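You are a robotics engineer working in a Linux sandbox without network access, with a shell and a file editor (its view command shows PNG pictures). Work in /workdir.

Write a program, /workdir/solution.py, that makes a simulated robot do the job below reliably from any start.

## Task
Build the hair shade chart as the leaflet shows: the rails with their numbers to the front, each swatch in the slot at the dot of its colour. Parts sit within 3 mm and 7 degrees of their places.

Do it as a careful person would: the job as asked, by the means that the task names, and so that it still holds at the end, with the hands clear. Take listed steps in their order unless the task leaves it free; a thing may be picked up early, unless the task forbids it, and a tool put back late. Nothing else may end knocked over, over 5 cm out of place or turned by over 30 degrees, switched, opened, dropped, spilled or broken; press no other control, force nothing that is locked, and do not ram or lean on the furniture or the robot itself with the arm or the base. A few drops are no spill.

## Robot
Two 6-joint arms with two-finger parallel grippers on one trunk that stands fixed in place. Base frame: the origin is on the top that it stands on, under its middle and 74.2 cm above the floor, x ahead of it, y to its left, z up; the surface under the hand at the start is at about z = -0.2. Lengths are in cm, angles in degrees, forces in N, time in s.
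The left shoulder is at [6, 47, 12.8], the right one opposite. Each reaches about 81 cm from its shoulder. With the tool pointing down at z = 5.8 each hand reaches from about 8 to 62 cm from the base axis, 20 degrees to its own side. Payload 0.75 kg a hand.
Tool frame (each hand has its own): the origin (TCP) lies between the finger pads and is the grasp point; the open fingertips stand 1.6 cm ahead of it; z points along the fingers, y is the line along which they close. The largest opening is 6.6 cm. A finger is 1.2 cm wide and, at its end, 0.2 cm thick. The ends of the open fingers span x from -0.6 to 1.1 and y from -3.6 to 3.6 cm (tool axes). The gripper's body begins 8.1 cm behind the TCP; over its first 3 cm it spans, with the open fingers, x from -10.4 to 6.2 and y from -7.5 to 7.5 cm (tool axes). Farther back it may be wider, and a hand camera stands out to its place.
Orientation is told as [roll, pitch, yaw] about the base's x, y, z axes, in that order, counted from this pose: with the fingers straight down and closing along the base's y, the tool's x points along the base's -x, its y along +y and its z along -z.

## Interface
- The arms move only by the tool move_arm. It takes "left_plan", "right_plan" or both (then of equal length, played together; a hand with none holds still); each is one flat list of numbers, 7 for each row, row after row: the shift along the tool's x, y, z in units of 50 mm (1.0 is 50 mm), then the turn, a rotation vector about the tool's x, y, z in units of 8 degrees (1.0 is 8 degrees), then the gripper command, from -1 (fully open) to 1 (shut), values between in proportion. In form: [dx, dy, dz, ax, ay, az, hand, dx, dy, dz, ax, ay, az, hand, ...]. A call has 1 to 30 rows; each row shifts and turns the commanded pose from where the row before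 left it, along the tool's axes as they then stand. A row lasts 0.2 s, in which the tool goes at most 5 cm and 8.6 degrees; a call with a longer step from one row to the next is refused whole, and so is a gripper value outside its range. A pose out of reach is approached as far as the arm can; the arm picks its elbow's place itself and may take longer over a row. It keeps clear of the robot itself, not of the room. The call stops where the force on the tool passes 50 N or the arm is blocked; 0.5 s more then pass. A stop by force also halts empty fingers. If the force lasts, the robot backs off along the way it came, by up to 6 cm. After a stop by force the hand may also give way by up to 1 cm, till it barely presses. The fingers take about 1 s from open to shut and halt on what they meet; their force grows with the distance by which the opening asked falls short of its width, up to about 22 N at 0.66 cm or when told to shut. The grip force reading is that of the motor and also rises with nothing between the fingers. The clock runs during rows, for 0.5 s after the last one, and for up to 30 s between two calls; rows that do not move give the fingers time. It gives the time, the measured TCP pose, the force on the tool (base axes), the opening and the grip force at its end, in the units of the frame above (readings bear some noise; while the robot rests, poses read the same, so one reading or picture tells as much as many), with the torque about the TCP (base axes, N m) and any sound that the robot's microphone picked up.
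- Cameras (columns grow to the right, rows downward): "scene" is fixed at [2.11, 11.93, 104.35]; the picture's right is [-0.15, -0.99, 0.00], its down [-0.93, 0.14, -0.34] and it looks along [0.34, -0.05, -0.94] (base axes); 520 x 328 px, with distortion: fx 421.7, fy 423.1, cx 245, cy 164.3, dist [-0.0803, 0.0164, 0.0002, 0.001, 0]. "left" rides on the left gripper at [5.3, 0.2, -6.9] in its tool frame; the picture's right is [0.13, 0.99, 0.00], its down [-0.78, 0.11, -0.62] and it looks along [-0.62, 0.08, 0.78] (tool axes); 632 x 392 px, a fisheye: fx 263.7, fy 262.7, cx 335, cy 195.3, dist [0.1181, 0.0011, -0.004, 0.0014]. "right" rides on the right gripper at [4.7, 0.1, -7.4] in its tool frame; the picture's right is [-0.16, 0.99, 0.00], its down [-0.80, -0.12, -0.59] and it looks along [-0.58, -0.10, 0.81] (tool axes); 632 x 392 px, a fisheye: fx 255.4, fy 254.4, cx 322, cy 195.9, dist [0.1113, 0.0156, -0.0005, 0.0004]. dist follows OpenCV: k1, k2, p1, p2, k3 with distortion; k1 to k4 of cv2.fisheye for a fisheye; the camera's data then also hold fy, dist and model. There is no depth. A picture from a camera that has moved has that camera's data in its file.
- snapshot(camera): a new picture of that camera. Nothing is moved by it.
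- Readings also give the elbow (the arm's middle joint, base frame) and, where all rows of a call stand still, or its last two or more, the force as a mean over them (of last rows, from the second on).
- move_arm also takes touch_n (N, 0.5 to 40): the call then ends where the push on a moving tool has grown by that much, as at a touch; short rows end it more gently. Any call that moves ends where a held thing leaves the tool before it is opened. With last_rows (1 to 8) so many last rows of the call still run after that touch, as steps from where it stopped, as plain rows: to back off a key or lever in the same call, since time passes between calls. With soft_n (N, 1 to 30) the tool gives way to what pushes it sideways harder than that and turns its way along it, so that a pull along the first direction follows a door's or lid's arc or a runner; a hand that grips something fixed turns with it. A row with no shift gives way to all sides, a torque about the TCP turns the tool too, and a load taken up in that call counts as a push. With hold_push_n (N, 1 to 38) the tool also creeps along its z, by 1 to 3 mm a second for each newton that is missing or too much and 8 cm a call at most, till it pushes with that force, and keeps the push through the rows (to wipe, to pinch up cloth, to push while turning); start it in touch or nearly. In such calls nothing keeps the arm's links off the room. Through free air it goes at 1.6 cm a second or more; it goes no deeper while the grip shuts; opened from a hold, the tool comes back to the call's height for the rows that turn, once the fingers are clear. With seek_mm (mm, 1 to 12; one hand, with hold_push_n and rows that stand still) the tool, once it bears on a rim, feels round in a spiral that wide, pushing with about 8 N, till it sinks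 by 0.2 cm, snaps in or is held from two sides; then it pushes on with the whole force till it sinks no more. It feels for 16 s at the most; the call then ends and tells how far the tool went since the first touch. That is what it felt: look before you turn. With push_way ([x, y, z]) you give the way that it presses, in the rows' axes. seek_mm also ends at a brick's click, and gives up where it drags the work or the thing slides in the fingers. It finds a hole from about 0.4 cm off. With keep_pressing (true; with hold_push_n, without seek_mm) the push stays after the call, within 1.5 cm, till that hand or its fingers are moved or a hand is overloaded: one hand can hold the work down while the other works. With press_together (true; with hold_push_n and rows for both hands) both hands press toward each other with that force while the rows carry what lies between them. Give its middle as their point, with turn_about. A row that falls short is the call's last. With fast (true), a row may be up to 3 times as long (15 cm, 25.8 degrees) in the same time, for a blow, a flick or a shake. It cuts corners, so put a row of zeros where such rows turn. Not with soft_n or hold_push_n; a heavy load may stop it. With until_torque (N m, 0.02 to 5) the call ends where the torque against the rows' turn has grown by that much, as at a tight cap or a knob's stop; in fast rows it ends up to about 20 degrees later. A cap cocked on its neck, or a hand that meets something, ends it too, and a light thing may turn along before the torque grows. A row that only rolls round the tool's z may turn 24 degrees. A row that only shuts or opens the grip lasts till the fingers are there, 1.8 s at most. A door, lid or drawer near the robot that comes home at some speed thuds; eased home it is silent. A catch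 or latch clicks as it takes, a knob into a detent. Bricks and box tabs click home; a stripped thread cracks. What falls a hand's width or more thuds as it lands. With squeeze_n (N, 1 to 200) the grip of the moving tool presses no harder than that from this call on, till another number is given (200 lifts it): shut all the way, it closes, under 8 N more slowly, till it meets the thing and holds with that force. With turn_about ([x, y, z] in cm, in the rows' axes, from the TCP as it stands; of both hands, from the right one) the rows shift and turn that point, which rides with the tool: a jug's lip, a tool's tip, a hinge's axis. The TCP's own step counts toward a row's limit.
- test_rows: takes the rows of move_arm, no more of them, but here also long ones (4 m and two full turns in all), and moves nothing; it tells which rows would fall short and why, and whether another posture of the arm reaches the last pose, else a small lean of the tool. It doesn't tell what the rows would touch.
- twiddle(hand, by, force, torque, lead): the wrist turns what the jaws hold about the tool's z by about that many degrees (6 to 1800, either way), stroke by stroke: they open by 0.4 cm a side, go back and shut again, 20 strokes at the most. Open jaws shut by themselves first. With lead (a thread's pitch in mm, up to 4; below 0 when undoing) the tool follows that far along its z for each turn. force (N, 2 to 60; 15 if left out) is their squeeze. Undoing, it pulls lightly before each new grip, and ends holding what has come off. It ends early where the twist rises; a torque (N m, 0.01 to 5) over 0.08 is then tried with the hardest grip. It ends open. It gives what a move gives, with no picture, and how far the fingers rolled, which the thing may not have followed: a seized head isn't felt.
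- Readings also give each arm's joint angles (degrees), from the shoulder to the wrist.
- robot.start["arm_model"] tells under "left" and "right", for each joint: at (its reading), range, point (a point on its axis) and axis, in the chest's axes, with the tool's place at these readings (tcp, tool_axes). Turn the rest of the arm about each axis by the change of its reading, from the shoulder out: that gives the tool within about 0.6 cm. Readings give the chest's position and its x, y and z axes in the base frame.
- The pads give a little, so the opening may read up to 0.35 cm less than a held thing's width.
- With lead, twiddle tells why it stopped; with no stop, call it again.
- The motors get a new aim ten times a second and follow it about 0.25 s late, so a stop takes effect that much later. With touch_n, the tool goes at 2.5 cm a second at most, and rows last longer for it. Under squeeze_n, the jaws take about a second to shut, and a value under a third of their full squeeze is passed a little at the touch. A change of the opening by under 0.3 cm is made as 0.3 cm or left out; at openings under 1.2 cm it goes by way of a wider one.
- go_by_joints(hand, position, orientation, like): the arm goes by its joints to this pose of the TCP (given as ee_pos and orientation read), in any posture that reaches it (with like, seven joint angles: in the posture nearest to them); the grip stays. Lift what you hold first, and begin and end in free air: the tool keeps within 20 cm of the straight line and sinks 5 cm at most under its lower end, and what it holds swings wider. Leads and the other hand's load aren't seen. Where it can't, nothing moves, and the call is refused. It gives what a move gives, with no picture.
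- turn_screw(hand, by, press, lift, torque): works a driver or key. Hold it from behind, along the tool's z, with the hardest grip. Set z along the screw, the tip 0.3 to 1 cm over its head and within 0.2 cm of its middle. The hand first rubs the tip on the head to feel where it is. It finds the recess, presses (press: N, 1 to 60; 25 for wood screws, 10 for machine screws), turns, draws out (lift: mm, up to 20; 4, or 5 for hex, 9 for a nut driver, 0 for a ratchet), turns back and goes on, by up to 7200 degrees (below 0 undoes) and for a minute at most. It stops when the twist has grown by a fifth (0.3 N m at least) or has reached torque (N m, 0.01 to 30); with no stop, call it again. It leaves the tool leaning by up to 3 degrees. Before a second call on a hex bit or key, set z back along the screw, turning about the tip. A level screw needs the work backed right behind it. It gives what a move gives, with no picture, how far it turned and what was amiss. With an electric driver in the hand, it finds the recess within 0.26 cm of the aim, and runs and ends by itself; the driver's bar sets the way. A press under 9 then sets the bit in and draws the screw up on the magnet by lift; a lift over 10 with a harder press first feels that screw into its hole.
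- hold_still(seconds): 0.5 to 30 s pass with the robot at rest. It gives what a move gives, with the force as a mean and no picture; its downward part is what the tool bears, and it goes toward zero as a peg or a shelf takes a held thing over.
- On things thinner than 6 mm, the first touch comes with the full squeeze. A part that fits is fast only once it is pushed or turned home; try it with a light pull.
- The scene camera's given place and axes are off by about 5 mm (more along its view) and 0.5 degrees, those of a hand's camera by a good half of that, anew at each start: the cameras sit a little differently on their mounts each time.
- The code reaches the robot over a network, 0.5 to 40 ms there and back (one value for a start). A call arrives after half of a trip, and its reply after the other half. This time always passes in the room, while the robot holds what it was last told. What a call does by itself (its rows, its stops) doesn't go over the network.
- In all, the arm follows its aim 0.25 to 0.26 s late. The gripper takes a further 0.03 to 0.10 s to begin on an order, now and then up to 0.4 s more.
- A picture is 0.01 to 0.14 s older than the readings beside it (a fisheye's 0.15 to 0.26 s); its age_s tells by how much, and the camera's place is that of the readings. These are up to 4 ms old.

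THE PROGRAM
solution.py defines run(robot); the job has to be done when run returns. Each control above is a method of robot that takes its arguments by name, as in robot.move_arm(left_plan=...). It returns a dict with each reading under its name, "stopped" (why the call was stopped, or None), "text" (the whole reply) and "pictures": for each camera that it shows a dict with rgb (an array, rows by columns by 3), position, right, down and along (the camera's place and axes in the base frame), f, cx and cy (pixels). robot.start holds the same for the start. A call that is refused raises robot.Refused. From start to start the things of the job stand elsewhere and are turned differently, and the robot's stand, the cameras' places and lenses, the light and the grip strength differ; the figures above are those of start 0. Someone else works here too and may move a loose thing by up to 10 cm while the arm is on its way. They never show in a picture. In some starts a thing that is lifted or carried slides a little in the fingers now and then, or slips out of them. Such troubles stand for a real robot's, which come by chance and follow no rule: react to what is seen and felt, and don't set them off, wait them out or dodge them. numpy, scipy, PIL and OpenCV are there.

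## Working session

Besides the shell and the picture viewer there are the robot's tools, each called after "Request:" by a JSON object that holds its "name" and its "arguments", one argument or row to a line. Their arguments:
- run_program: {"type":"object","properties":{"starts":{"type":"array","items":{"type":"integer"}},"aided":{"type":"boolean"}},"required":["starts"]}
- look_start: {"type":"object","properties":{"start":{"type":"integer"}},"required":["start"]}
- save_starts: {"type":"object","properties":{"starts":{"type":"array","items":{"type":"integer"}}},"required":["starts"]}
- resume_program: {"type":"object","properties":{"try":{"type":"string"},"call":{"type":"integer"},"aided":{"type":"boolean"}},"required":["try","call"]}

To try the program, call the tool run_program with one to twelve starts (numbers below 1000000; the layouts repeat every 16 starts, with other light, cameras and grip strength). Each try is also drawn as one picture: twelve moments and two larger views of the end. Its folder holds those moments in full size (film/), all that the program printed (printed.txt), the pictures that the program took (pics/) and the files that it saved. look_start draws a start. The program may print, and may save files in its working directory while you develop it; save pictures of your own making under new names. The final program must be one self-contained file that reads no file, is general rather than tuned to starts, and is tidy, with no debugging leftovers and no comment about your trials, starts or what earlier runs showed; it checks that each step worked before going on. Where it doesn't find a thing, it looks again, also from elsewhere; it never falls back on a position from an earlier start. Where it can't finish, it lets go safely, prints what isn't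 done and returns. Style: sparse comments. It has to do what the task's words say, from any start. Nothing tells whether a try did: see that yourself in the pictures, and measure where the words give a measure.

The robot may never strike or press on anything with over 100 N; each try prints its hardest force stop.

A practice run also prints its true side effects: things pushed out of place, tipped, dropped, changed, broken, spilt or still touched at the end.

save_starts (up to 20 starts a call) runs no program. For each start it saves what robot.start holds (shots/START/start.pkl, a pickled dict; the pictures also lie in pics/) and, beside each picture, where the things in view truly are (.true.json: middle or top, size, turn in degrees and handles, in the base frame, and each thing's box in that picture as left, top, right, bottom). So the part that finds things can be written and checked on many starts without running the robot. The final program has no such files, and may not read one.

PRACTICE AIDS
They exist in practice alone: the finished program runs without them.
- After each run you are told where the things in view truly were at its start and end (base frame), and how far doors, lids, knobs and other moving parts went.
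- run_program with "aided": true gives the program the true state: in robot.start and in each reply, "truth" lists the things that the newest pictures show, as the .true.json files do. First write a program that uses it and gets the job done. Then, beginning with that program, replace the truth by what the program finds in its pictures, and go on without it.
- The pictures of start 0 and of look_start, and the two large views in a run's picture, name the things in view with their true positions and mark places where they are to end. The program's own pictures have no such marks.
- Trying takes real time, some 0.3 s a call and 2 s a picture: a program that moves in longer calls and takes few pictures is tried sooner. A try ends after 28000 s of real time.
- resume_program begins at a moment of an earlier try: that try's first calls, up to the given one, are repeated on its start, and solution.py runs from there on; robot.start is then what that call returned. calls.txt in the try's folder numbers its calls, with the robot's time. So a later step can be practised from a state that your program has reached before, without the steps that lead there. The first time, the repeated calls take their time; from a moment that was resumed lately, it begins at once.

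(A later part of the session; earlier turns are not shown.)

```bash
cd /workdir && cat src/30_vision.py src/40_world.py
```

```text
# ---------------------------------------------------------------- pictures

BINS = 16


class View:
    """One picture of a hand camera."""

    def __init__(self, picture):
        self.rgb = np.asarray(picture['rgb'], np.float32)
        self.focal = np.array([picture['f'], picture.get('fy', picture['f'])])
        self.centre = np.array([picture['cx'], picture['cy']])
        self.dist = np.asarray(picture['dist'], float)
        axes = np.array([picture['right'], picture['down'], picture['along']]).T
        self.read = pose(Rotation.from_matrix(axes).as_matrix(), picture['position'])
        self.size = np.array(self.rgb.shape[1::-1])
        self.free = cv2.circle(np.zeros(self.rgb.shape[:2], np.uint8), tuple(map(int, self.centre)),
                               int(0.49 * self.size[0]) - 4, 1, -1)
        self.free[:4] = self.free[-4:] = self.free[:, :4] = self.free[:, -4:] = 0
        self.camera = self.beside_fingers = self._chamfer = None
        self.screens, self.fresh = [], True

    def mask_fingers(self, shape, T):
        free = self.free.copy()
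        for frame in shape.frames:
            hull = cv2.convexHull(self.project(apply(T, frame)).astype(np.int32))
            cv2.polylines(cv2.fillConvexPoly(free, hull, 0), [hull], True, 0, 8)
        self.beside_fingers = free > 0

    def project(self, P):
        r = np.hypot(P[..., 0], P[..., 1]) + 1e-9
        t = np.arctan2(r, P[..., 2])
        t2, k = t * t, self.dist
        bent = t * (1 + t2 * (k[0] + t2 * (k[1] + t2 * (k[2] + t2 * k[3]))))
        return P[..., :2] * (bent / r)[..., None] * self.focal + self.centre

    def pixel(self, uv):
        at = np.clip(np.rint(uv).astype(int), 0, self.size - 1)
        return at[..., 1], at[..., 0]

    def contains(self, uv):
        return self.free[self.pixel(uv)] > 0

    def pick(self, image, uv):
        flat = uv.reshape(len(uv), -1, 2).astype(np.float32)
        out = cv2.remap(image, flat[..., 0], flat[..., 1], cv2.INTER_LINEAR, borderMode=cv2.BORDER_REPLICATE)
        return out.reshape(*uv.shape[:-1], 3)

    def chamfer(self, uv, normal, side):
        """Distance in pixels to the nearest edge of the picture that runs the same way."""
        if self._chamfer is None:
            smooth = cv2.GaussianBlur(np.sqrt(self.rgb + 8) * 22, (0, 0), 0.9)
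            gx, gy = cv2.Sobel(smooth, cv2.CV_32F, 1, 0), cv2.Sobel(smooth, cv2.CV_32F, 0, 1)
            best = (gx * gx + gy * gy).argmax(2)[..., None]
            gx, gy = (np.take_along_axis(g, best, 2)[..., 0] for g in (gx, gy))
            edges = cv2.Canny(gx.astype(np.int16), gy.astype(np.int16), 22, 40, L2gradient=True) > 0
            angle = np.arctan2(gy, gx)
            maps = np.array([cv2.distanceTransform(
                (~(edges & (np.cos(angle - k * 2 * np.pi / BINS) > 0.92))).astype(np.uint8), cv2.DIST_L2, 3)
                for k in range(BINS)])
            maps = np.rint(np.minimum(maps, 85) * 3).astype(np.uint8)
            self._chamfer = np.concatenate([maps, np.minimum(maps, np.roll(maps, BINS // 2, 0))])
        angle = np.arctan2(normal[..., 1], normal[..., 0]) + np.pi * (side < 0)
        k = np.rint(angle * BINS / (2 * np.pi)).astype(int) % BINS + BINS * (side == 0)
        return self._chamfer[(k, *self.pixel(uv))] / 3

    def edge_offsets(self, uv, normal, side, reach):
        """How far along each normal the edge lies (pixels, told in linear light), and how distinct it is (0 to 1)."""
        steps = np.arange(-np.ceil(reach) - 3.5, np.ceil(reach) + 3.6, 0.5)
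        along = normal[:, ::-1] * [1, -1]
        profile = self.pick(self.rgb, uv[:, None, None] + steps[:, None, None] * normal[:, None, None]
                            + np.array([-1.3, 0, 1.3])[:, None] * along[:, None, None]).mean(2)
        slope, linear = (2 * gaussian_filter1d(p, 1.4, axis=1, order=1) for p in (profile, profile ** 2.2))
        strength = np.sqrt((slope ** 2).mean(2))
        strength *= side[:, None] * slope.mean(2) > -0.3 * strength
        peak = (strength >= np.roll(strength, 1, 1)) & (strength > np.roll(strength, -1, 1)) & (np.abs(steps) <= reach)
        i, k = np.arange(len(uv)), (np.sqrt(strength) * np.exp(-0.7 * (steps / reach) ** 2) * peak).argmax(1)
        a, b, c = (np.log((linear[i, k + d] ** 2).sum(1) + 1) for d in (-2, 0, 2))
        offset = steps[k] + np.clip(0.5 * (a - c) / np.minimum(a - 2 * b + c, -0.2), -0.8, 0.8)
        return offset, np.clip((strength[i, k] - 2) / 6, 0, 1) * peak[i, k]


def hidden(points, eye, planes):
    """Which points a convex solid hides from the eye."""
    start = points @ planes[:, :3].T + planes[:, 3] + 0.02
    end = planes[:, :3] @ eye + planes[:, 3] + 0.02
    with np.errstate(divide='ignore', invalid='ignore'):
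        t = start / (start - end)
    enter = np.where(start > 0, np.where(end > 0, 2, t), 0).max(1)
    leave = np.where((start <= 0) & (end > 0), t, 1).min(1)
    return enter < leave


def unhidden(points, eye, screens):
    ok = np.ones(len(points), bool)
    for shape, T in screens:
        local, lens = apply(inv(T), points), apply(inv(T), eye)
        for planes in shape.solids:
            ok &= ~hidden(local, lens, planes)
    return ok


def facing(rows, eyes):
    """Which edge samples show from each eye: marks on a face that is turned to it, and outlines."""
    P, face, beyond = rows[:, 0:3], rows[:, 9:12], rows[:, 12:15]
    least = 0.1 * np.linalg.norm(eyes, axis=-1, keepdims=True) * ~beyond.any(1)
    return (eyes @ face.T - (P * face).sum(1) > least) & (eyes @ beyond.T <= (P * beyond).sum(1))


class Edges:
    """The edge samples of a thing that a picture should show."""

    def __init__(self, view, rows):
        self.view, self.P, self.tangent, self.inward = view, rows[:, 0:3], rows[:, 3:6], rows[:, 6:9]
        self.side, self.slack, self.group = rows[:, 15], rows[:, 16], rows[:, 17].astype(int)

    def project(self, placed):
        view = self.view
        T = inv(view.camera) @ placed
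        P = apply(T, self.P)
        self.uv = view.project(P)
        D = np.stack([(view.project(P + 1e-4 * e) - self.uv) * 1e4 for e in np.eye(3)], 2)
        tangent = np.einsum('nij,nj->ni', D, self.tangent @ T[:3, :3].T)
        self.normal = across(tangent, np.einsum('nij,nj->ni', D, self.inward @ T[:3, :3].T))
        self.share = np.minimum(np.linalg.norm(tangent, axis=1) / 4, 1)
        self.zoom = view.focal[0] / np.linalg.norm(P, axis=1)
        D = D @ view.camera[:3, :3].T
        self.flow = np.concatenate([D, np.cross(apply(placed, self.P)[:, None], D)], 2)
        return self

    def measure(self, reach):
        """Finds the edges nearby and sums up what they tell of a twist of the thing."""
        offset, distinct = self.view.edge_offsets(self.uv, self.normal, self.side, reach)
        self.ok = distinct * np.clip(1 - (offset / (1.2 * reach)) ** 2, 0, 1) ** 2
        weight = self.ok * self.share
        self.found, self.expected = weight.sum(), self.share.sum()
        weight /= 0.4 ** 2 + np.bincount(self.group, weight)[self.group] * ((self.slack * self.zoom) ** 2 + 0.1 ** 2)
        J = np.einsum('ni,nij->nj', self.normal, self.flow)
        self.information, self.pull = J.T @ (J * weight[:, None]), J.T @ (weight * offset)
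        return self


def across(tangent, inward):
    normal = unit(tangent[:, ::-1] * [1, -1])
    return normal * np.sign((normal * inward).sum(1))[:, None]


def visible_edges(view, placed, screens):
    """For each shape and pose, its edges in the picture, or None."""
    eye, kept = view.camera[:3, 3], []
    for shape, T in placed:
        rows = shape.rows[facing(shape.rows, apply(inv(T), eye))]
        kept.append(rows[view.contains(view.project(apply(inv(view.camera) @ T, rows[:, :3])))])
    ok = unhidden(np.vstack([apply(T, rows[:, :3]) for (_, T), rows in zip(placed, kept)]), eye,
                  placed + screens + view.screens)
    return [Edges(view, rows[k]).project(T) if k.sum() > 3 else None
            for (_, T), rows, k in zip(placed, kept, np.split(ok, np.cumsum([len(rows) for rows in kept])))]


def lock_on(edges, covariance):
    """The likely twist that lays these edges best on those of their picture."""
    if not edges:
        return np.zeros(6)
    uv, normal, side, flow, share = (np.concatenate([getattr(e, name) for e in edges])
                                     for name in ('uv', 'normal', 'side', 'flow', 'share'))
    k = RANDOM.permutation(len(uv))[:300]
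    values, vectors = np.linalg.eigh(covariance)
    modes = vectors * np.sqrt(np.maximum(values, 1e-12))
    _, sizes, order = np.linalg.svd((flow[k] @ modes).reshape(-1, 6) / np.sqrt(len(k)), full_matrices=False)
    modes = modes @ order.T
    flow, best, pixels = (flow[k] @ modes).reshape(-1, 6), np.zeros((1, 6)), sizes[0]
    while pixels > (1 if best.any() else 2.2):
        z = np.vstack([best, RANDOM.choice(best, 1200) + RANDOM.normal(size=(1200, 6)) * np.minimum(1, pixels / sizes)])
        d = edges[0].view.chamfer(uv[k] + (z @ flow.T).reshape(len(z), -1, 2), normal[k], side[k])
        merit = (1 / (1 + (d / max(2, 0.4 * pixels)) ** 2)) @ share[k] / share[k].sum() - 0.003 * (z ** 2).sum(1)
        best, pixels = z[np.argsort(-merit)[:12]], 0.6 * pixels
    return modes @ best[0]


def colours_at(view, points, screens):
    uv = view.project(apply(inv(view.camera), points))
    ok = view.beside_fingers[view.pixel(uv)] & unhidden(points, view.camera[:3, 3], screens + view.screens)
    return view.rgb[view.pixel(uv[ok])]


# ---------------------------------------------------------------- what is known of the things

RESTING, RACKED, UNSETTLED = spread(0.12, 0.01, 0.1, 3), spread(0.04, 0.01, 0.1, 0.4), spread(0.12, 0.3, 1.5, 1.5)


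class Filter:
    """Mean and covariance of everything that is estimated."""

    def __init__(self):
        self.x, self.P = np.zeros(0), np.zeros((0, 0))

    def add(self, sigma):
        n, m = len(self.x), len(sigma)
        self.x, self.P = np.pad(self.x, (0, m)), np.pad(self.P, (0, m))
        block = np.arange(n, n + m)
        self.renew(block, sigma)
        return block

    def renew(self, block, sigma, kept=0.0):
        self.x[block] *= kept
        self.P[block] *= kept
        self.P[:, block] *= kept
        self.P[block, block] += (1 - kept ** 2) * np.square(sigma)

    def jacobian(self, function, block):
        """How the pose that a function gives moves, as a twist in the chart frame, with the state."""
        A, back = np.zeros((6, len(self.x))), inv(function())
        for i in block:
            self.x[i] += 1e-6
            D = function() @ back
            self.x[i] -= 1e-6
            A[:, i] = np.r_[D[:3, 3], D[2, 1], D[0, 2], D[1, 0]] * 1e6
        return A

    def explain(self, A, P, twist):
        """Moves the state so as to account for a twist, and returns the covariance that this leaves of P."""
        gain = P @ A.T @ np.linalg.inv(A @ P @ A.T + 1e-10 * np.eye(6))
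        self.x += gain @ twist
        return P - gain @ A @ P

    def observe(self, A, miss, sigma):
        gain = self.P @ A.T @ np.linalg.inv(A @ self.P @ A.T + np.diag(np.square(sigma)))
        self.x += gain @ miss
        self.P -= gain @ A @ self.P

    def solve(self, prior, measured):
        """One Gauss-Newton step on pairs of edges and their Jacobians; returns the covariance after it."""
        H = sum((A.T @ e.information @ A for e, A in measured), 0 * self.P)
        P = np.linalg.solve(np.eye(len(self.x)) + self.P @ H, self.P)
        self.x = prior + P @ (sum(A.T @ e.pull for e, A in measured) + H @ (self.x - prior))
        return (P + P.T) / 2


class Thing:
    """A part. Its pose counts from the hand that holds it, if one does."""

    def __init__(self, state, name, shape, parent=None, seat=None, shades=()):
        self.state, self.name, self.shape, self.block = state, name, shape, state.add(np.zeros(6))
        self.parent, self.seat, self.shades, self.colours = parent, seat, list(shades), []
        self.rest = self.holder = None
        self.mounted = self.searched = False
        self.match, self.seen, self.last = 0, 0, np.array([0, -28 if shape is SWATCH else 28])

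    def local(self):
        return self.rest @ from_twist(self.state.x[self.block])

    def pose(self):
        return self.holder.hand() @ self.local() if self.holder else self.local()

    def home(self):
        return self.parent.pose() @ shift(self.seat)

    def put(self, T, sigma):
        self.rest, self.holder = T, None
        self.state.renew(self.block, sigma)

    def lose(self):
        if self.rest is not None:
            self.last = self.pose()[:2, 3]
        self.rest, self.holder, self.mounted, self.searched = None, None, False, False

    def pass_to(self, holder):
        T, before, F = self.pose(), self.jacobian(), np.eye(len(self.state.x))
        self.rest, self.holder = inv(holder.hand()) @ T if holder else T, holder
        F[self.block] += adjoint(inv(T)) @ (before - self.jacobian())
        self.state.P = F @ self.state.P @ F.T

    def clamp(self, grip):
        """Shut pads hold the grip's frame midway between them and square to them."""
        T = self.local() @ grip
        A = adjoint(shift(-T[:3, 3])) @ self.state.jacobian(self.local, self.block)
        self.state.observe(A[[1, 5]], [-T[1, 3], T[0, 0] / T[1, 0]], (0.04, 0.3 * DEG))

    def jacobian(self):
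        return self.state.jacobian(self.pose, np.r_[self.block, self.holder.block] if self.holder else self.block)


class World:
    """The chart frame. It keeps the kit's nominal size, so the robot is scaled in it."""

    def __init__(self, robot):
        self.robot, self.state, self.origin = robot, Filter(), np.eye(4)
        self.block = self.state.add(np.r_[spread(1.5, 0.6, 0.05, 3), 0.025])
        self.arms = self.left, self.right = [Arm(self, name) for name in ('left', 'right')]
        self.bench, self.stand = Thing(self.state, 'bench', BENCH), Thing(self.state, 'stand', STAND)
        self.bench.put(np.eye(4), np.zeros(6))
        self.stand.put(np.eye(4), spread(0.03, 0, 0, 0.1))
        self.sign = Thing(self.state, 'header sign', SIGN, self.stand, GROOVE - GROOVE_DEPTH * EZ)
        self.rails = [Thing(self.state, name + ' rail', RAIL, self.stand, ((i - 1) * STEP_PITCH, 0, STEP_TOPS[i] + 0.07),
                            [dot for dot, _ in SHADES[name].values()]) for i, name in enumerate(SHADES)]
        self.rows = [[Thing(self.state, name + ' swatch', SWATCH, rail, None, [tuft]) for name, (_, tuft) in shades.items()]
                     for rail, shades in zip(self.rails, SHADES.values())]
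        self.swatches = sum(self.rows, [])
        self.things = [self.bench, self.stand, self.sign] + self.rails + self.swatches

    def scale(self):
        return 1.035 + self.state.x[self.block[6]]

    def base(self):
        return from_twist(self.state.x[self.block[:6]]) @ scaled(self.origin, self.scale())

    def from_base(self, T):
        return self.base() @ scaled(T, self.scale())

    def to_base(self, T):
        return scaled(inv(self.base()) @ T, 1 / self.scale())

    def other(self, arm):
        return self.left if arm is self.right else self.right

    def known(self):
        return [thing for thing in self.things if thing.rest is not None]

    def placed(self, but=()):
        return [(thing.shape, thing.pose()) for thing in self.known() if thing not in but]

    def family(self, parent):
        return [parent] + [kin for t in self.known() if t.mounted and t.parent is parent for kin in self.family(t)]

    def loosen(self, things, sigma, frame):
        """Allows for a common movement of some things, told in a frame of the chart."""
        A = np.vstack([adjoint(inv(thing.pose()) @ frame) * sigma for thing in things])
        block = np.concatenate([thing.block for thing in things])
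        self.state.P[np.ix_(block, block)] += A @ A.T

    def memory(self):
        return self.origin, self.state.x.copy(), self.state.P.copy(), [(t.rest, t.match, t.seen) for t in self.things]

    def recall(self, memory):
        self.origin, self.state.x[:], self.state.P[:], things = memory
        for thing, values in zip(self.things, things):
            thing.rest, thing.match, thing.seen = values

    def look(self, arm, *doubts):
        """Takes a picture. For each doubt, it also tries whether that thing has moved by that spread in that frame."""
        view = arm.snapshot()
        before, chart = self.memory(), self.family(self.stand)
        self.fuse(view, arm)
        for thing, sigma, frame in doubts:
            if thing.seen > 10 and thing.match < 0.82:
                plain, match, edges = self.memory(), thing.match, view.edges
                self.recall(before)
                self.loosen(chart if thing in chart else [thing], sigma, frame)
                loose = self.memory()
                self.fuse(view, arm)
                if thing.match > max(match + 0.12, 0.5):
                    before = loose
                else:
                    self.recall(plain)
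                    view.camera, view.edges = arm.camera(), edges
        return view

    def fuse(self, view, arm):
        """Updates the state from a picture, and notes for each thing how well it matched.

        A further picture from a hand that has not moved tells nothing new about the parts that lie about.
        """
        state, prior, other = self.state, self.state.x.copy(), self.other(arm)

        def sight(things):
            view.camera = arm.camera()
            view.screens = arm.parts(arm.hand())[:1] + other.parts(other.hand())
            return dict(zip(things, visible_edges(view, [(t.shape, t.pose()) for t in things], self.placed(things))))

        for thing in self.things:
            thing.match = thing.seen = 0
        known = self.things[:2] + [t for t in self.known()[2:] if view.fresh or t.holder or t.mounted]
        camera = state.jacobian(arm.camera, arm.block)
        edges, jacobians, P = sight(known), {thing: thing.jacobian() - camera for thing in known}, state.P
        for group in [[t for t in known if not t.holder], self.family(self.stand)] + [[t] for t in known[2:]]:
            A, left = jacobians[group[0]], P
            for part in (1, 0.3):
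                shown = [edges[t].project(t.pose()) for t in group if edges[t]]
                twist = lock_on(shown, part ** 2 * A @ P @ A.T)
                left = state.explain(A, P, twist)
                if twist.any():
                    edges.update(sight(group))
            P = left
        edges = {thing: e for thing, e in edges.items() if e}
        for reach in (4, 3, 2.5, 2):
            for thing, e in edges.items():
                e.project(thing.pose()).measure(reach)
                thing.match, thing.seen = e.found / e.expected, e.expected
            P = state.solve(prior, [(e, jacobians[thing]) for thing, e in edges.items() if thing.match > 0.35])
            view.camera = arm.camera()
        state.P, view.edges = P, edges
        for thing in self.known():
            thing.rest = thing.local()
            state.x[thing.block] = 0
```

```bash
cd /workdir && cat src/50_arm.py src/60_find.py
```

```text
# ---------------------------------------------------------------- the arms

REACH = 59.4
WOBBLE = np.array([0.025, 0.025, 0.04, 0.04, 0.04, 0.05]) * DEG


class Chain:
    """An arm's kinematics in the base frame. Joints: waist, shoulder, elbow, forearm, wrist, twist."""

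    def __init__(self, start, name):
        model = start['arm_model'][name]
        shoulder, elbow, wrist = np.array(model['point'])[[1, 3, 5]]
        self.shoulder = shoulder @ np.array(start['chest axes']) + start['chest position']
        self.upper, self.fore = np.linalg.norm(elbow - shoulder), np.linalg.norm(wrist - elbow)
        self.wrist = np.array(model['tool_axes']) @ (wrist - model['tcp'])

    def forward(self, q):
        upper = about_z(q[0]) @ about_y(q[1])
        fore = upper @ about_y(q[2])
        R = fore @ about_z(q[3]) @ about_y(q[4]) @ about_z(q[5])
        return pose(R, self.shoulder + self.upper * upper[:, 2] + self.fore * fore[:, 2] - R @ self.wrist)

    def inverse(self, T):
        v, a, b = apply(T, self.wrist) - self.shoulder, self.upper, self.fore
        waist, elbow = np.arctan2(v[1], v[0]), np.arccos(np.clip((v @ v - a * a - b * b) / (2 * a * b), -1, 1))
        shoulder = np.arctan2(np.hypot(v[0], v[1]), v[2]) - np.arctan2(b * np.sin(elbow), a + b * np.cos(elbow))
        R = (about_z(waist) @ about_y(shoulder + elbow)).T @ T[:3, :3]
        return np.array([waist, shoulder, elbow, np.arctan2(R[1, 2], R[0, 2]), np.arccos(np.clip(R[2, 2], -1, 1)),
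                         np.arctan2(R[2, 1], -R[2, 0])])

    def stretch(self, T):
        return np.linalg.norm(apply(T, self.wrist) - self.shoulder)

    def within_reach(self, T):
        out = apply(T, self.wrist) - self.shoulder
        return shift(unit(out * (1, 1, 0)) * min(0, np.sqrt((REACH + 0.35) ** 2 - out[2] ** 2) - np.hypot(*out[:2]))) @ T

    def line(self, first, last, speed):
        """Joint angles, row by row, along a straight way that starts and ends gently."""
        start, end = self.forward(first), self.within_reach(self.forward(last))
        last = self.inverse(end)
        n = int(max(np.linalg.norm((end - start)[:3, 3]), np.linalg.norm(last - first) / 2 / DEG) / speed) + 3
        return [self.inverse(self.within_reach(pose(self.forward(first + t * (last - first))[:3, :3],
                                                    (start + t * (end - start))[:3, 3])))
                for t in (1 - np.cos(np.linspace(0, np.pi, n)[1:])) / 2]


def read_pose(position, orientation):
    return pose(Rotation.from_euler('xyz', orientation, degrees=True).as_matrix(), position) @ DOWN


class Arm:
    """Moves a hand to poses of the chart frame, allowing for the errors and the friction of its joints."""

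    def __init__(self, world, name):
        self.world, self.robot, self.state, self.name = world, world.robot, world.state, name
        self.side = 1 if name == 'left' else -1
        self.chain = Chain(self.robot.start, name)
        self.offsets = self.state.add(np.array([1.0, 0.5, 0.6, 2.5, 2.0, 2.2]) * DEG)
        self.wobble = self.state.add(WOBBLE)
        self.bracket = self.state.add(spread(0.25, 0.42, 0.25, 0.25))
        self.block = np.r_[world.block, self.offsets, self.wobble, self.bracket]
        self.grip, self.shapes, self.moved = -1.0, {}, True
        self.aim, angles = self.readings(self.robot.start)
        self.q = self.chain.inverse(self.aim)
        self.zero, self.mount = self.q - angles, inv(self.aim) @ View(self.robot.start['pictures'][name]).read
        self.note(self.robot.start)

    def readings(self, reply):
        angles = np.array(reply[self.name + '_joint angles'])[[0, 1, 3, 4, 5, 6]] * DEG
        return (read_pose(reply[self.name + '_ee_pos'], reply[self.name + '_orientation']),
                angles * [-self.side, 1, 1, -self.side, 1, -self.side])

    def note(self, reply):
        """Takes in a reply. Pose and joint angles are both rounded, and together they tell more than each."""
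        self.gap, self.force = reply[self.name + '_finger_gap'], np.array(reply[self.name + '_wrist_force'])
        T, angles = self.readings(reply)
        q = self.chain.inverse(T)
        J = np.array([to_twist(inv(T) @ self.chain.forward(q + 1e-5 * e)) for e in np.eye(6)]) * 1e5
        J[:, :3] *= 0.1 * DEG / 0.01
        self.joints = q + np.linalg.solve(J @ J.T + np.eye(6), angles + self.zero - q)
        self.read(self.joints)
        self.moved = True

    def read(self, q):
        self.state.renew(self.wobble, WOBBLE, np.exp(-np.abs(q - self.q).max() / (20 * DEG)))
        self.q = q

    def hand(self, q=None):
        x = self.state.x
        return self.world.from_base(self.chain.forward((self.q if q is None else q) + x[self.offsets] + x[self.wobble]))

    def joints_for(self, T):
        return self.chain.inverse(self.world.to_base(T)) - self.state.x[self.offsets] - self.state.x[self.wobble]

    def tips(self):
        return self.hand() @ shift(TIP * self.world.scale())

    def camera(self):
        return self.hand() @ scaled(self.mount @ from_twist(self.state.x[self.bracket]), self.world.scale())

    def parts(self, hand, gap=None):
        """The shapes of the fingers and of the rest of the hand, at a pose."""
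        key = round(20 * (self.gap if gap is None else gap)) / 20, round(self.world.scale(), 2)
        if key not in self.shapes:
            self.shapes[key] = finger_shape(*key), body_shape(self.mount[:3, 3], key[1])
        return [(shape, hand) for shape in self.shapes[key]]

    def snapshot(self):
        time.sleep(0.3)
        view = View(self.robot.snapshot(camera=self.name)['pictures'][self.name])
        self.read(self.chain.inverse(view.read @ inv(self.mount)))
        view.fresh, self.moved = self.moved, False
        view.mask_fingers(*self.parts(inv(self.camera()) @ self.hand())[0])
        return view

    def sight_fingers(self, views):
        """Finds the camera's place on the hand from the fingers, which stay dark in the brightest of many pictures."""
        view, state = self.snapshot(), self.state
        view.rgb = np.max([v.rgb for v in views + [view]], 0)
        rows, prior = finger_shape(self.gap, self.world.scale()).rows, state.x.copy()
        view.camera, edges = self.camera(), Edges(view, rows)
        A = -state.jacobian(self.camera, self.bracket)
        state.explain(A, state.P, lock_on([edges.project(self.hand())], A @ state.P @ A.T))
        for reach in (6, 4, 3, 2):
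            view.camera = self.camera()
            P = state.solve(prior, [(edges.project(self.hand()).measure(reach), A)])
        if edges.found > 0.5 * edges.expected:
            state.P = P
        else:
            state.x = prior
        return edges

    def play(self, q):
        """Middle and half width of the band in which each joint's command moves while friction holds the joint."""
        load = 0.55 * np.sin(q[1]) + 0.45 * np.sin(q[1] + q[2])
        return (DEG * np.array([0, 0.3 - 1.85 * load, -0.55, 0, -0.17, 0]),
                DEG * np.array([0.29, 0.09 + 0.77 * load, 0.45, 0.08, 0.1, 0.26]))

    def jump(self, position, orientation):
        self.note(self.robot.go_by_joints(hand=self.name, position=list(position), orientation=list(orientation)))
        self.aim = read_pose(position, orientation)

    def send(self, aims, **options):
        """Commands these poses of the base frame, one a row where the steps allow it."""
        rows = []
        for aim in aims + aims[-1:]:
            step = to_twist(inv(self.aim) @ aim)
            for left in range(int(max(np.linalg.norm(step[:3]) / 4.8, np.linalg.norm(step[3:]) / 8 / DEG)) + 1, 0, -1):
                step = to_twist(inv(self.aim) @ aim) / left
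                self.aim = self.aim @ from_twist(step)
                rows += [*np.round(step[:3] / 5, 7), *np.round(step[3:] / DEG / 8, 7), self.grip]
        for i in range(0, len(rows), 210):
            reply = self.robot.move_arm(**{self.name + '_plan': [float(v) for v in rows[i:i + 210]]}, **options)
            self.note(reply)
            if reply['stopped']:
                self.settle(0)
                raise Setback(reply['stopped'])

    def settle(self, slack):
        """Takes the command, which drifts and is not told, to lie at this place in each joint's band."""
        self.aim = self.chain.forward(self.joints + self.play(self.joints)[0] + slack)

    def path(self, goals, speed, first):
        path = [first]
        for goal in goals:
            path += self.chain.line(path[-1], self.joints_for(goal), speed)
        return path

    def go(self, *goals, speed=2.5, free=True):
        """Moves straight from pose to pose, at so many cm a row. In free air the outcome corrects the next move."""
        chain, path, aims = self.chain, self.path(goals, speed, self.joints), []
        slack = chain.inverse(self.aim) - path[0] - self.play(path[0])[0]
        for before, q in zip(path, path[1:]):
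            middle, half = self.play(q)
            slack = np.clip(slack + 15 * (q - before), -half, half)
            aims.append(chain.forward(q + middle + slack))
        self.send(aims, **({'touch_n': 22} if speed < 0.6 else {}))
        if free:
            self.settle(slack)

    def set_gap(self, gap):
        """Sets the opening that the next rows ask for."""
        self.grip = float(np.clip(1 - gap / self.world.scale() / 3.3, -1, 1))

    def open(self, gap):
        self.set_gap(gap)
        self.send([self.aim])
# ---------------------------------------------------------------- finding the things

# Colour of each shade's dot and of its tuft, by rail from the front to the back.
SHADES = {
    'natural': {'black': ((51, 44, 44), (13, 13, 14)), 'brown': ((112, 70, 50), (48, 28, 19)),
                'gold': ((197, 143, 70), (93, 60, 20)), 'beige': ((220, 188, 149), (131, 107, 77)),
                'white': ((235, 222, 211), (139, 134, 128))},
    'warm': {'red': ((188, 49, 55), (89, 13, 16)), 'orange': ((232, 117, 55), (124, 43, 12)),
             'yellow': ((241, 209, 78), (134, 106, 16)), 'pink': ((238, 143, 181), (145, 68, 97)),
             'cream': ((238, 222, 187), (134, 120, 89))},
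    'cool': {'purple': ((134, 69, 168), (48, 18, 75)), 'blue': ((65, 101, 191), (16, 28, 87)),
             'teal': ((53, 176, 177), (10, 79, 83)), 'green': ((88, 168, 78), (23, 75, 21)),
             'grey': ((176, 171, 173), (74, 75, 79))}}


def least_match(shape):
    """A rail also matches fairly well where it is off by one slot."""
    return 0.48 if shape is SWATCH else 0.72


def viewpoint(x, y, z, yaw=0, pitch=0):
    return shift((x, y, z)) @ turn(EZ, yaw) @ turn(EY, pitch) @ DOWN


def find_stand(world, arm):
    """Sets the chart frame on the large dark patch that the stand's edges fit."""
    view = arm.snapshot()
    bright = np.clip(cv2.blur(view.rgb.mean(2), (3, 3)) / np.percentile(view.rgb, 75), 0.2, 0.55)
    inside = [(x, y, z) for x, z in ((-6, 1.3), (-3.5, 1.3), (0, 3.3), (4, 5.3), (8, 6.8)) for y in range(-11, 12, 2)]
    around = [(-9.5, y, 0) for y in range(-12, 13, 2)] + [(x, y, 0) for x in range(-7, 4, 2) for y in (-14.3, 14.3)]
    places = flat_poses(np.arange(20, 48, 0.8), np.arange(-18, 22, 0.8), np.arange(-24, 25, 3))
    T, merit = (inv(view.read) @ places)[:, :3], 0
    for points, sign in ((inside, -1), (around, 1)):
        for point in points:
            at = view.pixel(view.project(T @ (*point, world.scale())))
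            merit += sign * np.where(view.beside_fingers[at], bright[at], 0.375) / len(points)
    before = world.memory()
    trials = [(0.5, before)]
    for place in distinct(places, merit, 2.0, 4):
        world.recall(before)
        world.origin = inv(shift(0.4 * EZ) @ place)
        world.fuse(view, arm)
        trials.append((world.stand.match, world.memory()))
    world.recall(max(trials, key=lambda trial: trial[0])[1])
    return world.stand.match > 0.5


def flat_poses(xs, ys, yaws, lying=np.eye(4)):
    poses = np.array([turn(EZ, yaw) @ lying for yaw in yaws])[None].repeat(len(xs) * len(ys), 0)
    poses[:, :, :2, 3] += np.array(list(product(xs, ys)))[:, None]
    return poses.reshape(-1, 4, 4)


def distinct(poses, merit, apart, count):
    """The best poses, no two of them alike."""
    poses, kept = poses[np.argsort(-merit)[:200 * count]], []
    while len(poses) and len(kept) < count:
        kept.append(poses[0])
        change = poses - poses[0]
        poses = poses[(np.linalg.norm(change[:, :3, 3], axis=1) > apart) | (np.abs(change[:, :3, :3]).max((1, 2)) > 1.2)]
    return np.array(kept)


def likeness(shape, poses, views, tolerance, share=1.0):
    """How well the pictures' edges fit the shape at each pose, to within so many cm."""
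    rows = shape.rows[RANDOM.random(len(shape.rows)) < share]
    good, total = np.zeros((2, len(poses)))
    for view, part in product(views, np.array_split(np.arange(len(poses)), len(poses) // 400 + 1)):
        T = inv(view.camera) @ poses[part]
        i, k = np.nonzero(facing(rows, -np.einsum('nij,ni->nj', T[:, :3, :3], T[:, :3, 3])))
        P = np.einsum('nij,nj->ni', T[i, :3, :3], rows[k, :3]) + T[i, :3, 3]
        uv = view.project(P)
        ok = view.beside_fingers[view.pixel(uv)]
        i, k, P, uv = i[ok], k[ok], P[ok], uv[ok]
        tangent, inward = (view.project(P + 0.1 * np.einsum('nij,nj->ni', T[i, :3, :3], rows[k, c:c + 3])) - uv
                           for c in (3, 6))
        d = view.chamfer(uv, across(tangent, inward), rows[k, 15])
        d /= np.maximum(1.8, tolerance * view.focal[0] / np.linalg.norm(P, axis=1))
        weight = np.minimum(np.linalg.norm(tangent, axis=1) * 2.5, 1)
        good[part] += np.bincount(i, weight / (1 + d ** 2), len(part))
        total[part] += np.bincount(i, weight, len(part))
    return good / (total + 15 * share)


def improve(shape, poses, views, sigma, rounds=6, tries=14):
    """Lets each pose climb to the best fit near it; the moves are about the shape's middle."""
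    middle, n = shape.frames[0].mean(0), len(poses)
    for size in 0.7 ** np.arange(rounds):
        moves = RANDOM.normal(size=(n * tries, 6)) * sigma * size
        moves[::tries] = 0
        trials = poses.repeat(tries, 0)
        turned = Rotation.from_rotvec(moves[:, 3:]).as_matrix() @ trials[:, :3, :3]
        trials[:, :3, 3] += moves[:, :3] + (trials[:, :3, :3] - turned) @ middle
        trials[:, :3, :3] = turned
        merit = likeness(shape, trials, views, sigma[0] * size).reshape(n, tries)
        poses = trials[np.arange(n) * tries + merit.argmax(1)]
    return poses, merit.max(1)


def fit(shape, T, views, screens, sigma):
    """Refines a pose in pictures whose cameras are known; also tells which part of its edges was found."""
    first, edges = T, [e for view in views for e in visible_edges(view, [(shape, T)], screens) if e]
    for reach in (4, 3, 2, 2):
        here = shift(T[:3, 3])
        A, moved = adjoint(here), to_twist(inv(here) @ T @ inv(first) @ here)
        for e in edges:
            e.project(T).measure(reach)
        H = sum((A.T @ e.information @ A for e in edges), np.diag(sigma ** -2.0))
        T = here @ from_twist(np.linalg.solve(H, sum(A.T @ e.pull for e in edges) - moved / sigma ** 2)) @ inv(here) @ T
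    return T, sum(e.found for e in edges) / (sum(e.expected for e in edges) + 8)


def outside(points, planes):
    """About how far each point lies outside a convex solid."""
    return (points @ planes[:, :3].T + planes[:, 3]).max(-1)


def overlap(a, A, b, B):
    inner = apply(inv(B) @ A, np.vstack([0.7 * frame + 0.3 * frame.mean(0) for frame in a.frames]))
    return any(outside(inner, planes).min() < 0 for planes in b.solids)


def scan(shape, poses, views, screens, step, yaw_step, count):
    """Poses of the shape that the pictures bear out, with their match, the best first and none overlapping."""
    poses = distinct(poses, likeness(shape, poses, views, 0.6 * step, 0.35), 1.5 * step, 12 + 8 * count)
    poses = distinct(*improve(shape, poses, views, spread(0.5 * step, 0, 0, 0.5 * yaw_step)), 2 * step, 6 + 2 * count)
    found = []
    for T, match in sorted((fit(shape, T, views, screens, 3 * RESTING) for T in poses), key=lambda f: -f[1]):
        if not any(overlap(shape, T, shape, other) for other, _ in found):
            found.append((T, match))
    return found


def colour_costs(known, seen):
    """How unlike each known colour is to each seen one, whatever the exposure and the colour cast."""
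    def features(colours):
        logs = np.log(colours / np.mean(colours, (0, 1)) + 0.15)
        return logs - 0.8 * logs.mean(2, keepdims=True)
    return ((features(known)[:, None, :, None] - features(seen)[:, None]) ** 2).sum(4)


def colour_of(T, points, normals, views, screens):
    samples = []
    for view in views:
        shown = (unit(apply(inv(T), view.camera[:3, 3]) - points) * normals).sum(1) > 0.28
        samples.extend(colours_at(view, apply(T, points[shown]), screens))
    return np.median(samples, 0) if samples else np.full(3, 100.0)


def dot(centre):
    return centre + np.array(list(product((-0.15, 0.15), (-0.15, 0.15), [0]))), EZ


def identify(world, kind, found, views):
    """Tells by their colours which of the missing rails or swatches were found."""
    shape = kind[0].shape
    missing, others = [t for t in kind if t.rest is None], [t for t in kind if t.rest is not None]
    if shape is RAIL:
        patches = [dot((DOT_X, y, z)) for _, y, z in SLOTS]
    else:
        patches = [[v.reshape(-1, 3) for v in tuft_surface(np.arange(24)[:, None] * np.pi / 12, np.linspace(4.7, 6.7, 6))]]
    screens = world.placed() + [(shape, T) for T in found]
    seen = [[colour_of(T, *patch, views, screens) for patch in patches] for T in found]
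    costs = colour_costs([t.shades for t in missing + others], seen + [t.colours for t in others])
    totals = [[c[linear_sum_assignment(c)].sum() for c in row[:len(found)]] for row in costs[:len(missing)]]
    for i, j in zip(*linear_sum_assignment(totals)):
        pocket = [shift(p) for p in POCKETS if near(shape, found[j], shift(p))]
        missing[i].put(*((pocket[0], RACKED) if pocket else (found[j], RESTING)))
        if shape is RAIL and not missing[i].colours:
            for swatch, slot in zip(world.rows[kind.index(missing[i])], linear_sum_assignment(costs[i, j])[1]):
                swatch.seat = SLOTS[slot] - SLOT_DEPTH * EZ
        missing[i].colours = seen[j]


def find(world, kind, views, lo, hi):
    """Looks in a region for those of these like parts whose place is not known. Tells whether none is left."""
    shape, count = kind[0].shape, sum(thing.rest is None for thing in kind)
    if shape is SWATCH:
        step, yaw_step, yaws = 0.6, 30, [0]
    else:
        step, yaw_step, yaws = 1, 4, np.r_[-32:33:4, 148:213:4]
    poses = flat_poses(np.arange(lo[0], hi[0], step), np.arange(lo[1], hi[1], step), yaws)
    taken = [(other.shape, other.pose()) for other in kind + [world.stand] if other.rest is not None]
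    found = [T for T, match in scan(shape, poses, views, world.placed(), step, yaw_step, count)
             if match > least_match(shape) and not any(overlap(shape, T, *other) for other in taken)][:count]
    if found and shape is SIGN:
        world.sign.put(found[0], RESTING)
    elif found:
        identify(world, kind, found, views)
    return len(found) == count


def locate(world, thing, rest, views):
    """Finds how a part lies that should have come to rest at this pose. It is lost if it is not near there."""
    shape, screens = thing.shape, world.placed([thing])
    raised = np.array([shift(z * EZ) @ rest for z in np.linspace(0, 2, 30)])
    trials = [fit(shape, T, views, screens, UNSETTLED)
              for T in [rest, *distinct(*improve(shape, raised, views, spread(0.6, 0.5, 4, 4)), 0.25, 6)]]
    T, match = max(trials, key=lambda trial: trial[1] + 0.08 * near(shape, trial[0], rest))
    thing.put(T, UNSETTLED / 3)
    thing.mounted = near(shape, T, thing.home())
    if match < least_match(shape) - 0.1:
        thing.lose()
    return trials


def near(shape, T, seat):
    """Whether a part is down in its seat, where it may lean a little."""
    off = apply(inv(seat) @ T, shape.frames[0]) - shape.frames[0]
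    return abs(off[:, 2].mean()) < 0.32 and (np.abs(off) < (0.9, 0.7, 0.5)).all()
```

```bash
cd /workdir && cat src/70_plan.py src/75_look.py
```

```text
# ---------------------------------------------------------------- planning


class Solids:
    """Shapes at their poses, for telling how near they come to others."""

    def __init__(self, placed):
        self.points = [apply(T, frame) for shape, T in placed for frame in shape.frames]
        self.planes = [planes @ inv(T) for shape, T in placed for planes in shape.solids]
        self.lo, self.hi = np.array([(P.min(0), P.max(0)) for P in self.points]).transpose(1, 0, 2)

    def room(self, placed, most=1.2):
        other = Solids(placed)
        gaps = np.maximum(self.lo[:, None] - other.hi, other.lo - self.hi[:, None]).max(2)
        for i, j in zip(*np.nonzero(gaps < most)):
            if gaps[i, j] < most:
                pairs = (self.points[i], other.planes[j]), (other.points[j], self.planes[i])
                most = min(most, max(gaps[i, j], min(outside(*pair).min() for pair in pairs)))
        return most


class Hold:
    """A way to hold a part. In the grip's frame the fingers close along x and lean along y, away from their arm.

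    The camera rides on the arm's side if camera is 1, and on the other one if it is -1.
    """

    def __init__(self, grip, width, spare, lean, camera, cost):
        self.grip, self.width, self.gap, self.lean, self.camera, self.cost = grip, width, width + spare, lean, camera, cost

    def hand(self, arm, T):
        return (T @ self.grip @ turn(EX, -arm.side * self.lean) @ turn(EZ, -90 * arm.side * self.camera) @ DOWN
                @ shift(-TIP * arm.world.scale()))

    def depth(self, shape, T):
        """How far the fingertips reach below the part's top."""
        return apply(T, np.vstack(shape.frames))[:, 2].max() - (T @ self.grip)[2, 3]


def holds_for(shape):
    if shape is SIGN:
        return [Hold(shift((0, y, SIGN_HEIGHT - 2)), 2 * SIGN_HALF, 2.0, lean, camera, abs(lean - 5) / 15 + y / 3 - camera / 2)
                for y, lean, camera in product((0, 2, 4, 6), (0, 10, 18, 25, 32, 40), (1, -1))]
    if shape is RAIL:
        wall = SLOTS[0, 0] - SLOT_HALF + RAIL_HALF
        ways = list(product((0, SLOTS[1, 1]), (0, 6, 12, 20), (1, -1)))
        return ([Hold(shift((0, y, 0.7)), 2 * RAIL_HALF, 0.8, lean, camera, lean / 15 + y / 3 - camera / 2)
                 for y, lean, camera in ways]
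                + [Hold(shift((wall / 2 - RAIL_HALF, y - lean / 90, 0.85 + lean / 70)), wall, 0.8, lean, camera,
                        lean / 10 + y / 3 - camera / 2) for y, lean, camera in ways])
    return [Hold(shift(z * EZ), 2 * FOOT_HALF[0], spare, lean, camera, abs(lean - 10) / 20 + z / 2 - spare - camera)
            for z, spare, lean, camera in product((2.1, 4.6), (1.0, 0.6), (-10, 0, 10, 18, 25, 32), (1, -1))]


class Fit:
    """How a kind of part goes home.

    Slanted by a roll and a pitch, it lands with its first lead point near the mouth, is drawn to a stop and is then
    levelled, keeping one of the rolls. The mouth lies rim above the seat.
    """

    def __init__(self, leads, rim, slant, rolls, landing, stop, swing, aim):
        self.leads, self.rim, self.slant, self.rolls = np.array(leads), rim, slant, rolls
        self.landing, self.stop, self.swing, self.aim = np.array(landing), np.array(stop), swing, aim

    def pose(self, home, aside, height, slant):
        lead = self.leads[0]
        return home @ shift(lead + (*aside, self.rim + height)) @ turn(EY, -slant[0]) @ turn(EX, slant[1]) @ shift(-lead)

    def depth(self, roll):
        return min(self.rim - 0.25, 0.1 + 5 / (roll + 1))

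    def miss(self, thing):
        """Where the lead points are, counted from their mouths."""
        return apply(inv(thing.home()) @ thing.pose(), self.leads) - self.leads - self.rim * EZ


def fit_of(shape, arm):
    s = arm.side
    if shape is SIGN:
        return Fit([-10 * s * EY, 10 * s * EY], GROOVE_DEPTH, (0, 4 * s), (0,), (0, 0.7 * s), (0, -0.25 * s), 0.12, 0.05)
    if shape is RAIL:
        return Fit([-PEG_Y * s * EY, PEG_Y * s * EY], 1.42, (0, 3 * s), (0, 3, 6), (0, 0), (0, 0), 0.1, 0.08)
    return Fit([(-FOOT_HALF[0], FOOT_HALF[1] * s, 0)], SLOT_DEPTH, (8, -6 * s), (0, 3, 5, 7, 9), (0.3, -0.35 * s),
               (-0.3, 0.3 * s), 0, 0.15)


def reaches(arm, hand):
    q = arm.joints_for(hand)
    return (arm.chain.stretch(arm.chain.forward(q)) < REACH and abs(q[5]) < 168 * DEG and 15 * DEG < q[4] < 122 * DEG
            and abs(q[3]) < 100 * DEG)


def approach_cost(arm, shape, hold, poses, obstacles):
    """How tight it is for the hand at these poses of a part and on the way up from the first."""
    rise = hold.depth(shape, poses[0]) + 1.5
    hands = [hold.hand(arm, T) for T in poses + [shift(z * EZ) @ poses[0] for z in (1.2, 2.5, rise)]]
    if not all(reaches(arm, hand) for hand in hands):
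        return np.inf
    room = obstacles.room(sum((arm.parts(hand, hold.gap) for hand in hands), []), 0.5)
    stretched = max(0, arm.chain.stretch(arm.world.to_base(hands[len(poses) - 1])) - REACH + (2.5 if shape is SIGN else 1))
    return 25 * (0.5 - room) ** 2 + 30 * max(0, 0.05 - room) + stretched ** 2


class Plan:
    def __init__(self, cost, arm=None, hold=None, spot=None, roll=0):
        self.cost, self.arm, self.hold, self.spot, self.roll = cost, arm, hold, spot, roll


def plan_carry(world, arm, thing, source, spot=None):
    """The best way for an arm to bring a part from a pose to its home, or else to a spot on the mat."""
    obstacles, best, ends = Solids(world.placed([thing])), Plan(np.inf), [(0, [spot])]
    if spot is None:
        fit, home = fit_of(thing.shape, arm), thing.home()
        ends = [(roll, [fit.pose(home, (0, 0), -fit.depth(roll), (roll, 0)),
                        fit.pose(home, fit.landing, -0.3, (max(roll, fit.slant[0]), fit.slant[1]))]) for roll in fit.rolls]
    for hold in sorted(holds_for(thing.shape), key=lambda hold: hold.cost):
        if hold.cost >= best.cost:
            break
        first = hold.cost + approach_cost(arm, thing.shape, hold, [source], obstacles)
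        for roll, poses in ends:
            if first + roll / 5 < best.cost:
                cost = first + roll / 5 + approach_cost(arm, thing.shape, hold, poses, obstacles)
                best = min(best, Plan(cost, arm, hold, spot, roll), key=lambda plan: plan.cost)
    return best


def free_spots(world, thing, places):
    obstacles = Solids(world.placed([thing]))
    return [spot for spot in (shift((x, y, 0)) for x, y in places) if obstacles.room([(thing.shape, spot)]) > 1]


def plan_step(world, thing):
    """The next carry for a part: home if an arm can do that well, or else to a spot for the other arm."""
    source = thing.pose()
    arms = [arm for arm in world.arms if arm.side * source[1, 3] > -13]
    best = min((plan_carry(world, arm, thing, source) for arm in arms), key=lambda plan: plan.cost)
    if best.cost > 3.5 and thing.shape is SWATCH:
        for spot in free_spots(world, thing, product([-11.5], (-2, -8, 4)))[:1]:
            plan = min((plan_carry(world, arm, thing, source, spot) for arm in arms), key=lambda plan: plan.cost)
            plan.cost += 3.5 + min(plan_carry(world, arm, thing, spot).cost for arm in world.arms)
            best = min(best, plan, key=lambda plan: plan.cost)
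    return best


def raised(hand, height):
    return shift(max(0, height - apply(hand, TIP)[2]) * EZ) @ hand


def route(world, arm, goal):
    """The stops of a low way to a pose on which the hand and its load keep clear of everything."""
    start, other = arm.hand(), world.other(arm)
    load = [thing for thing in world.things if thing.holder is arm]
    obstacles, tried = Solids(world.placed(load) + other.parts(other.hand())), []
    for height in np.arange(min(max(apply(start, TIP)[2], apply(goal, TIP)[2]), 21), 27, 2.5):
        for via in ((), (-3, 14 * arm.side), (-2, 27 * arm.side)):
            stops = [raised(start, height), raised(goal, height)]
            if via:
                stops[1:1] = [pose(stop[:3, :3], (*via, stop[2, 3])) for stop in stops]
            path = arm.path(stops[1:], 2.0, arm.joints_for(stops[0]))
            room = obstacles.room([part for hand in map(arm.hand, path) for part in
                                   arm.parts(hand) + [(thing.shape, hand @ thing.local()) for thing in load]])
            if room > 1:
                return stops + [goal]
            tried.append((room, stops))
    return max(tried, key=lambda trial: trial[0])[1] + [goal]


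# ---------------------------------------------------------------- looking around

SHOVED = spread(0.4, 0, 0, 1.5)


def travel(world, arm, goal):
    arm.go(*route(world, arm, goal))


def park(world, arm):
    """Brings an idle hand to the post from which it watches the stand."""
    goal = viewpoint(-13, 22 * arm.side, 14, -52 * arm.side, -25)
    if np.linalg.norm((goal - arm.hand())[:3, 3]) > 3:
        travel(world, arm, goal)
        arm.open(7)


def tour(world, arm, stops):
    views = []
    for stop in stops:
        travel(world, arm, viewpoint(*stop))
        if arm.gap < 6:
            arm.open(7)
        views.append(world.look(arm, (world.stand, SHOVED, world.stand.pose())))
    return views


def survey(world):
    """Finds everything and, on the way, the errors of both arms."""
    left, right = world.arms
    right.jump((24, -30, 26), (0, 0, 0))
    for x, y in ((27, 7), (22, 14), (24, 1), (32, 12)):
        left.jump((x, y, 25), (0, 0, 0))
        if find_stand(world, left):
            break
    else:
        raise Setback('the stand was not found')
    for arm, kinds, stops in (
            (left, [([world.sign], (0, 18), (24, 40)), (world.rails, (-18, 20), (14, 39))],
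             [(-6, 12, 22, -30), (-2, 14, 21, -80), (0, 31, 21, -90), (-8, 32, 20, -40), (-12, 29, 19), (-3, 24, 21, 10)]),
            (right, [(world.swatches, (-17, -48), (17, -12))],
             [(-8, -18, 23, 20), (-2, -16, 19, 80), (0, -32, 20, 85), (-9, -36, 18, 30), (-12, -28, 18),
              (-4, -23, 19, -15), (2, -30, 19)])):
        views = tour(world, arm, stops)
        arm.sight_fingers(views)
        more = [(x, y * arm.side, 18, -yaw * arm.side) for x, y, yaw in
                ((3, 34, 50), (-9, 22, -20), (-14, 33, 15), (5, 23, 10), (-5, 38, 70), (-5, 29, 0))]
        for kind, lo, hi in kinds:
            while not find(world, kind, views[2:][-6:], lo, hi) and more:
                for thing in kind:
                    thing.rest = None
                views += tour(world, arm, [more.pop() for _ in range(3)])


def gone(world, views):
    """The loose parts that these pictures do not show where they were."""
    def support(thing):
        edges = [view.edges[thing] for view in views if thing in view.edges]
        return (sum(e.found for e in edges) + 12) / (sum(e.expected for e in edges) + 15)
    return [thing for thing in world.known()[2:] if not thing.mounted and support(thing) < 0.42]


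def search(world, thing):
    """Looks for a lost part: round the place where it was last, and then all over the mat."""
    kind = [other for other in world.things if other.shape is thing.shape]
    wider = sorted(((-4, -22), (-2, -36), (-11, -5), (-11, 12), (0, 29)), key=lambda p: np.linalg.norm(p - thing.last))
    for focus in np.array([thing.last, *wider]):
        arm = world.left if focus[1] > 4 else world.right
        park(world, world.other(arm))
        stops = [(*np.clip(focus + ahead * about_z(yaw * DEG)[:2, 0], (-15, -44), (9, 44)), 21, yaw)
                 for yaw, ahead in np.array([(0, -7), (0, 3), (40, -2), (80, -7), (80, 3)]) * (-arm.side, 1)]
        views = tour(world, arm, stops)
        for other in gone(world, views):
            other.lose()
        find(world, kind, views, focus - 14, focus + 14)
        if thing.rest is not None:
            return
```

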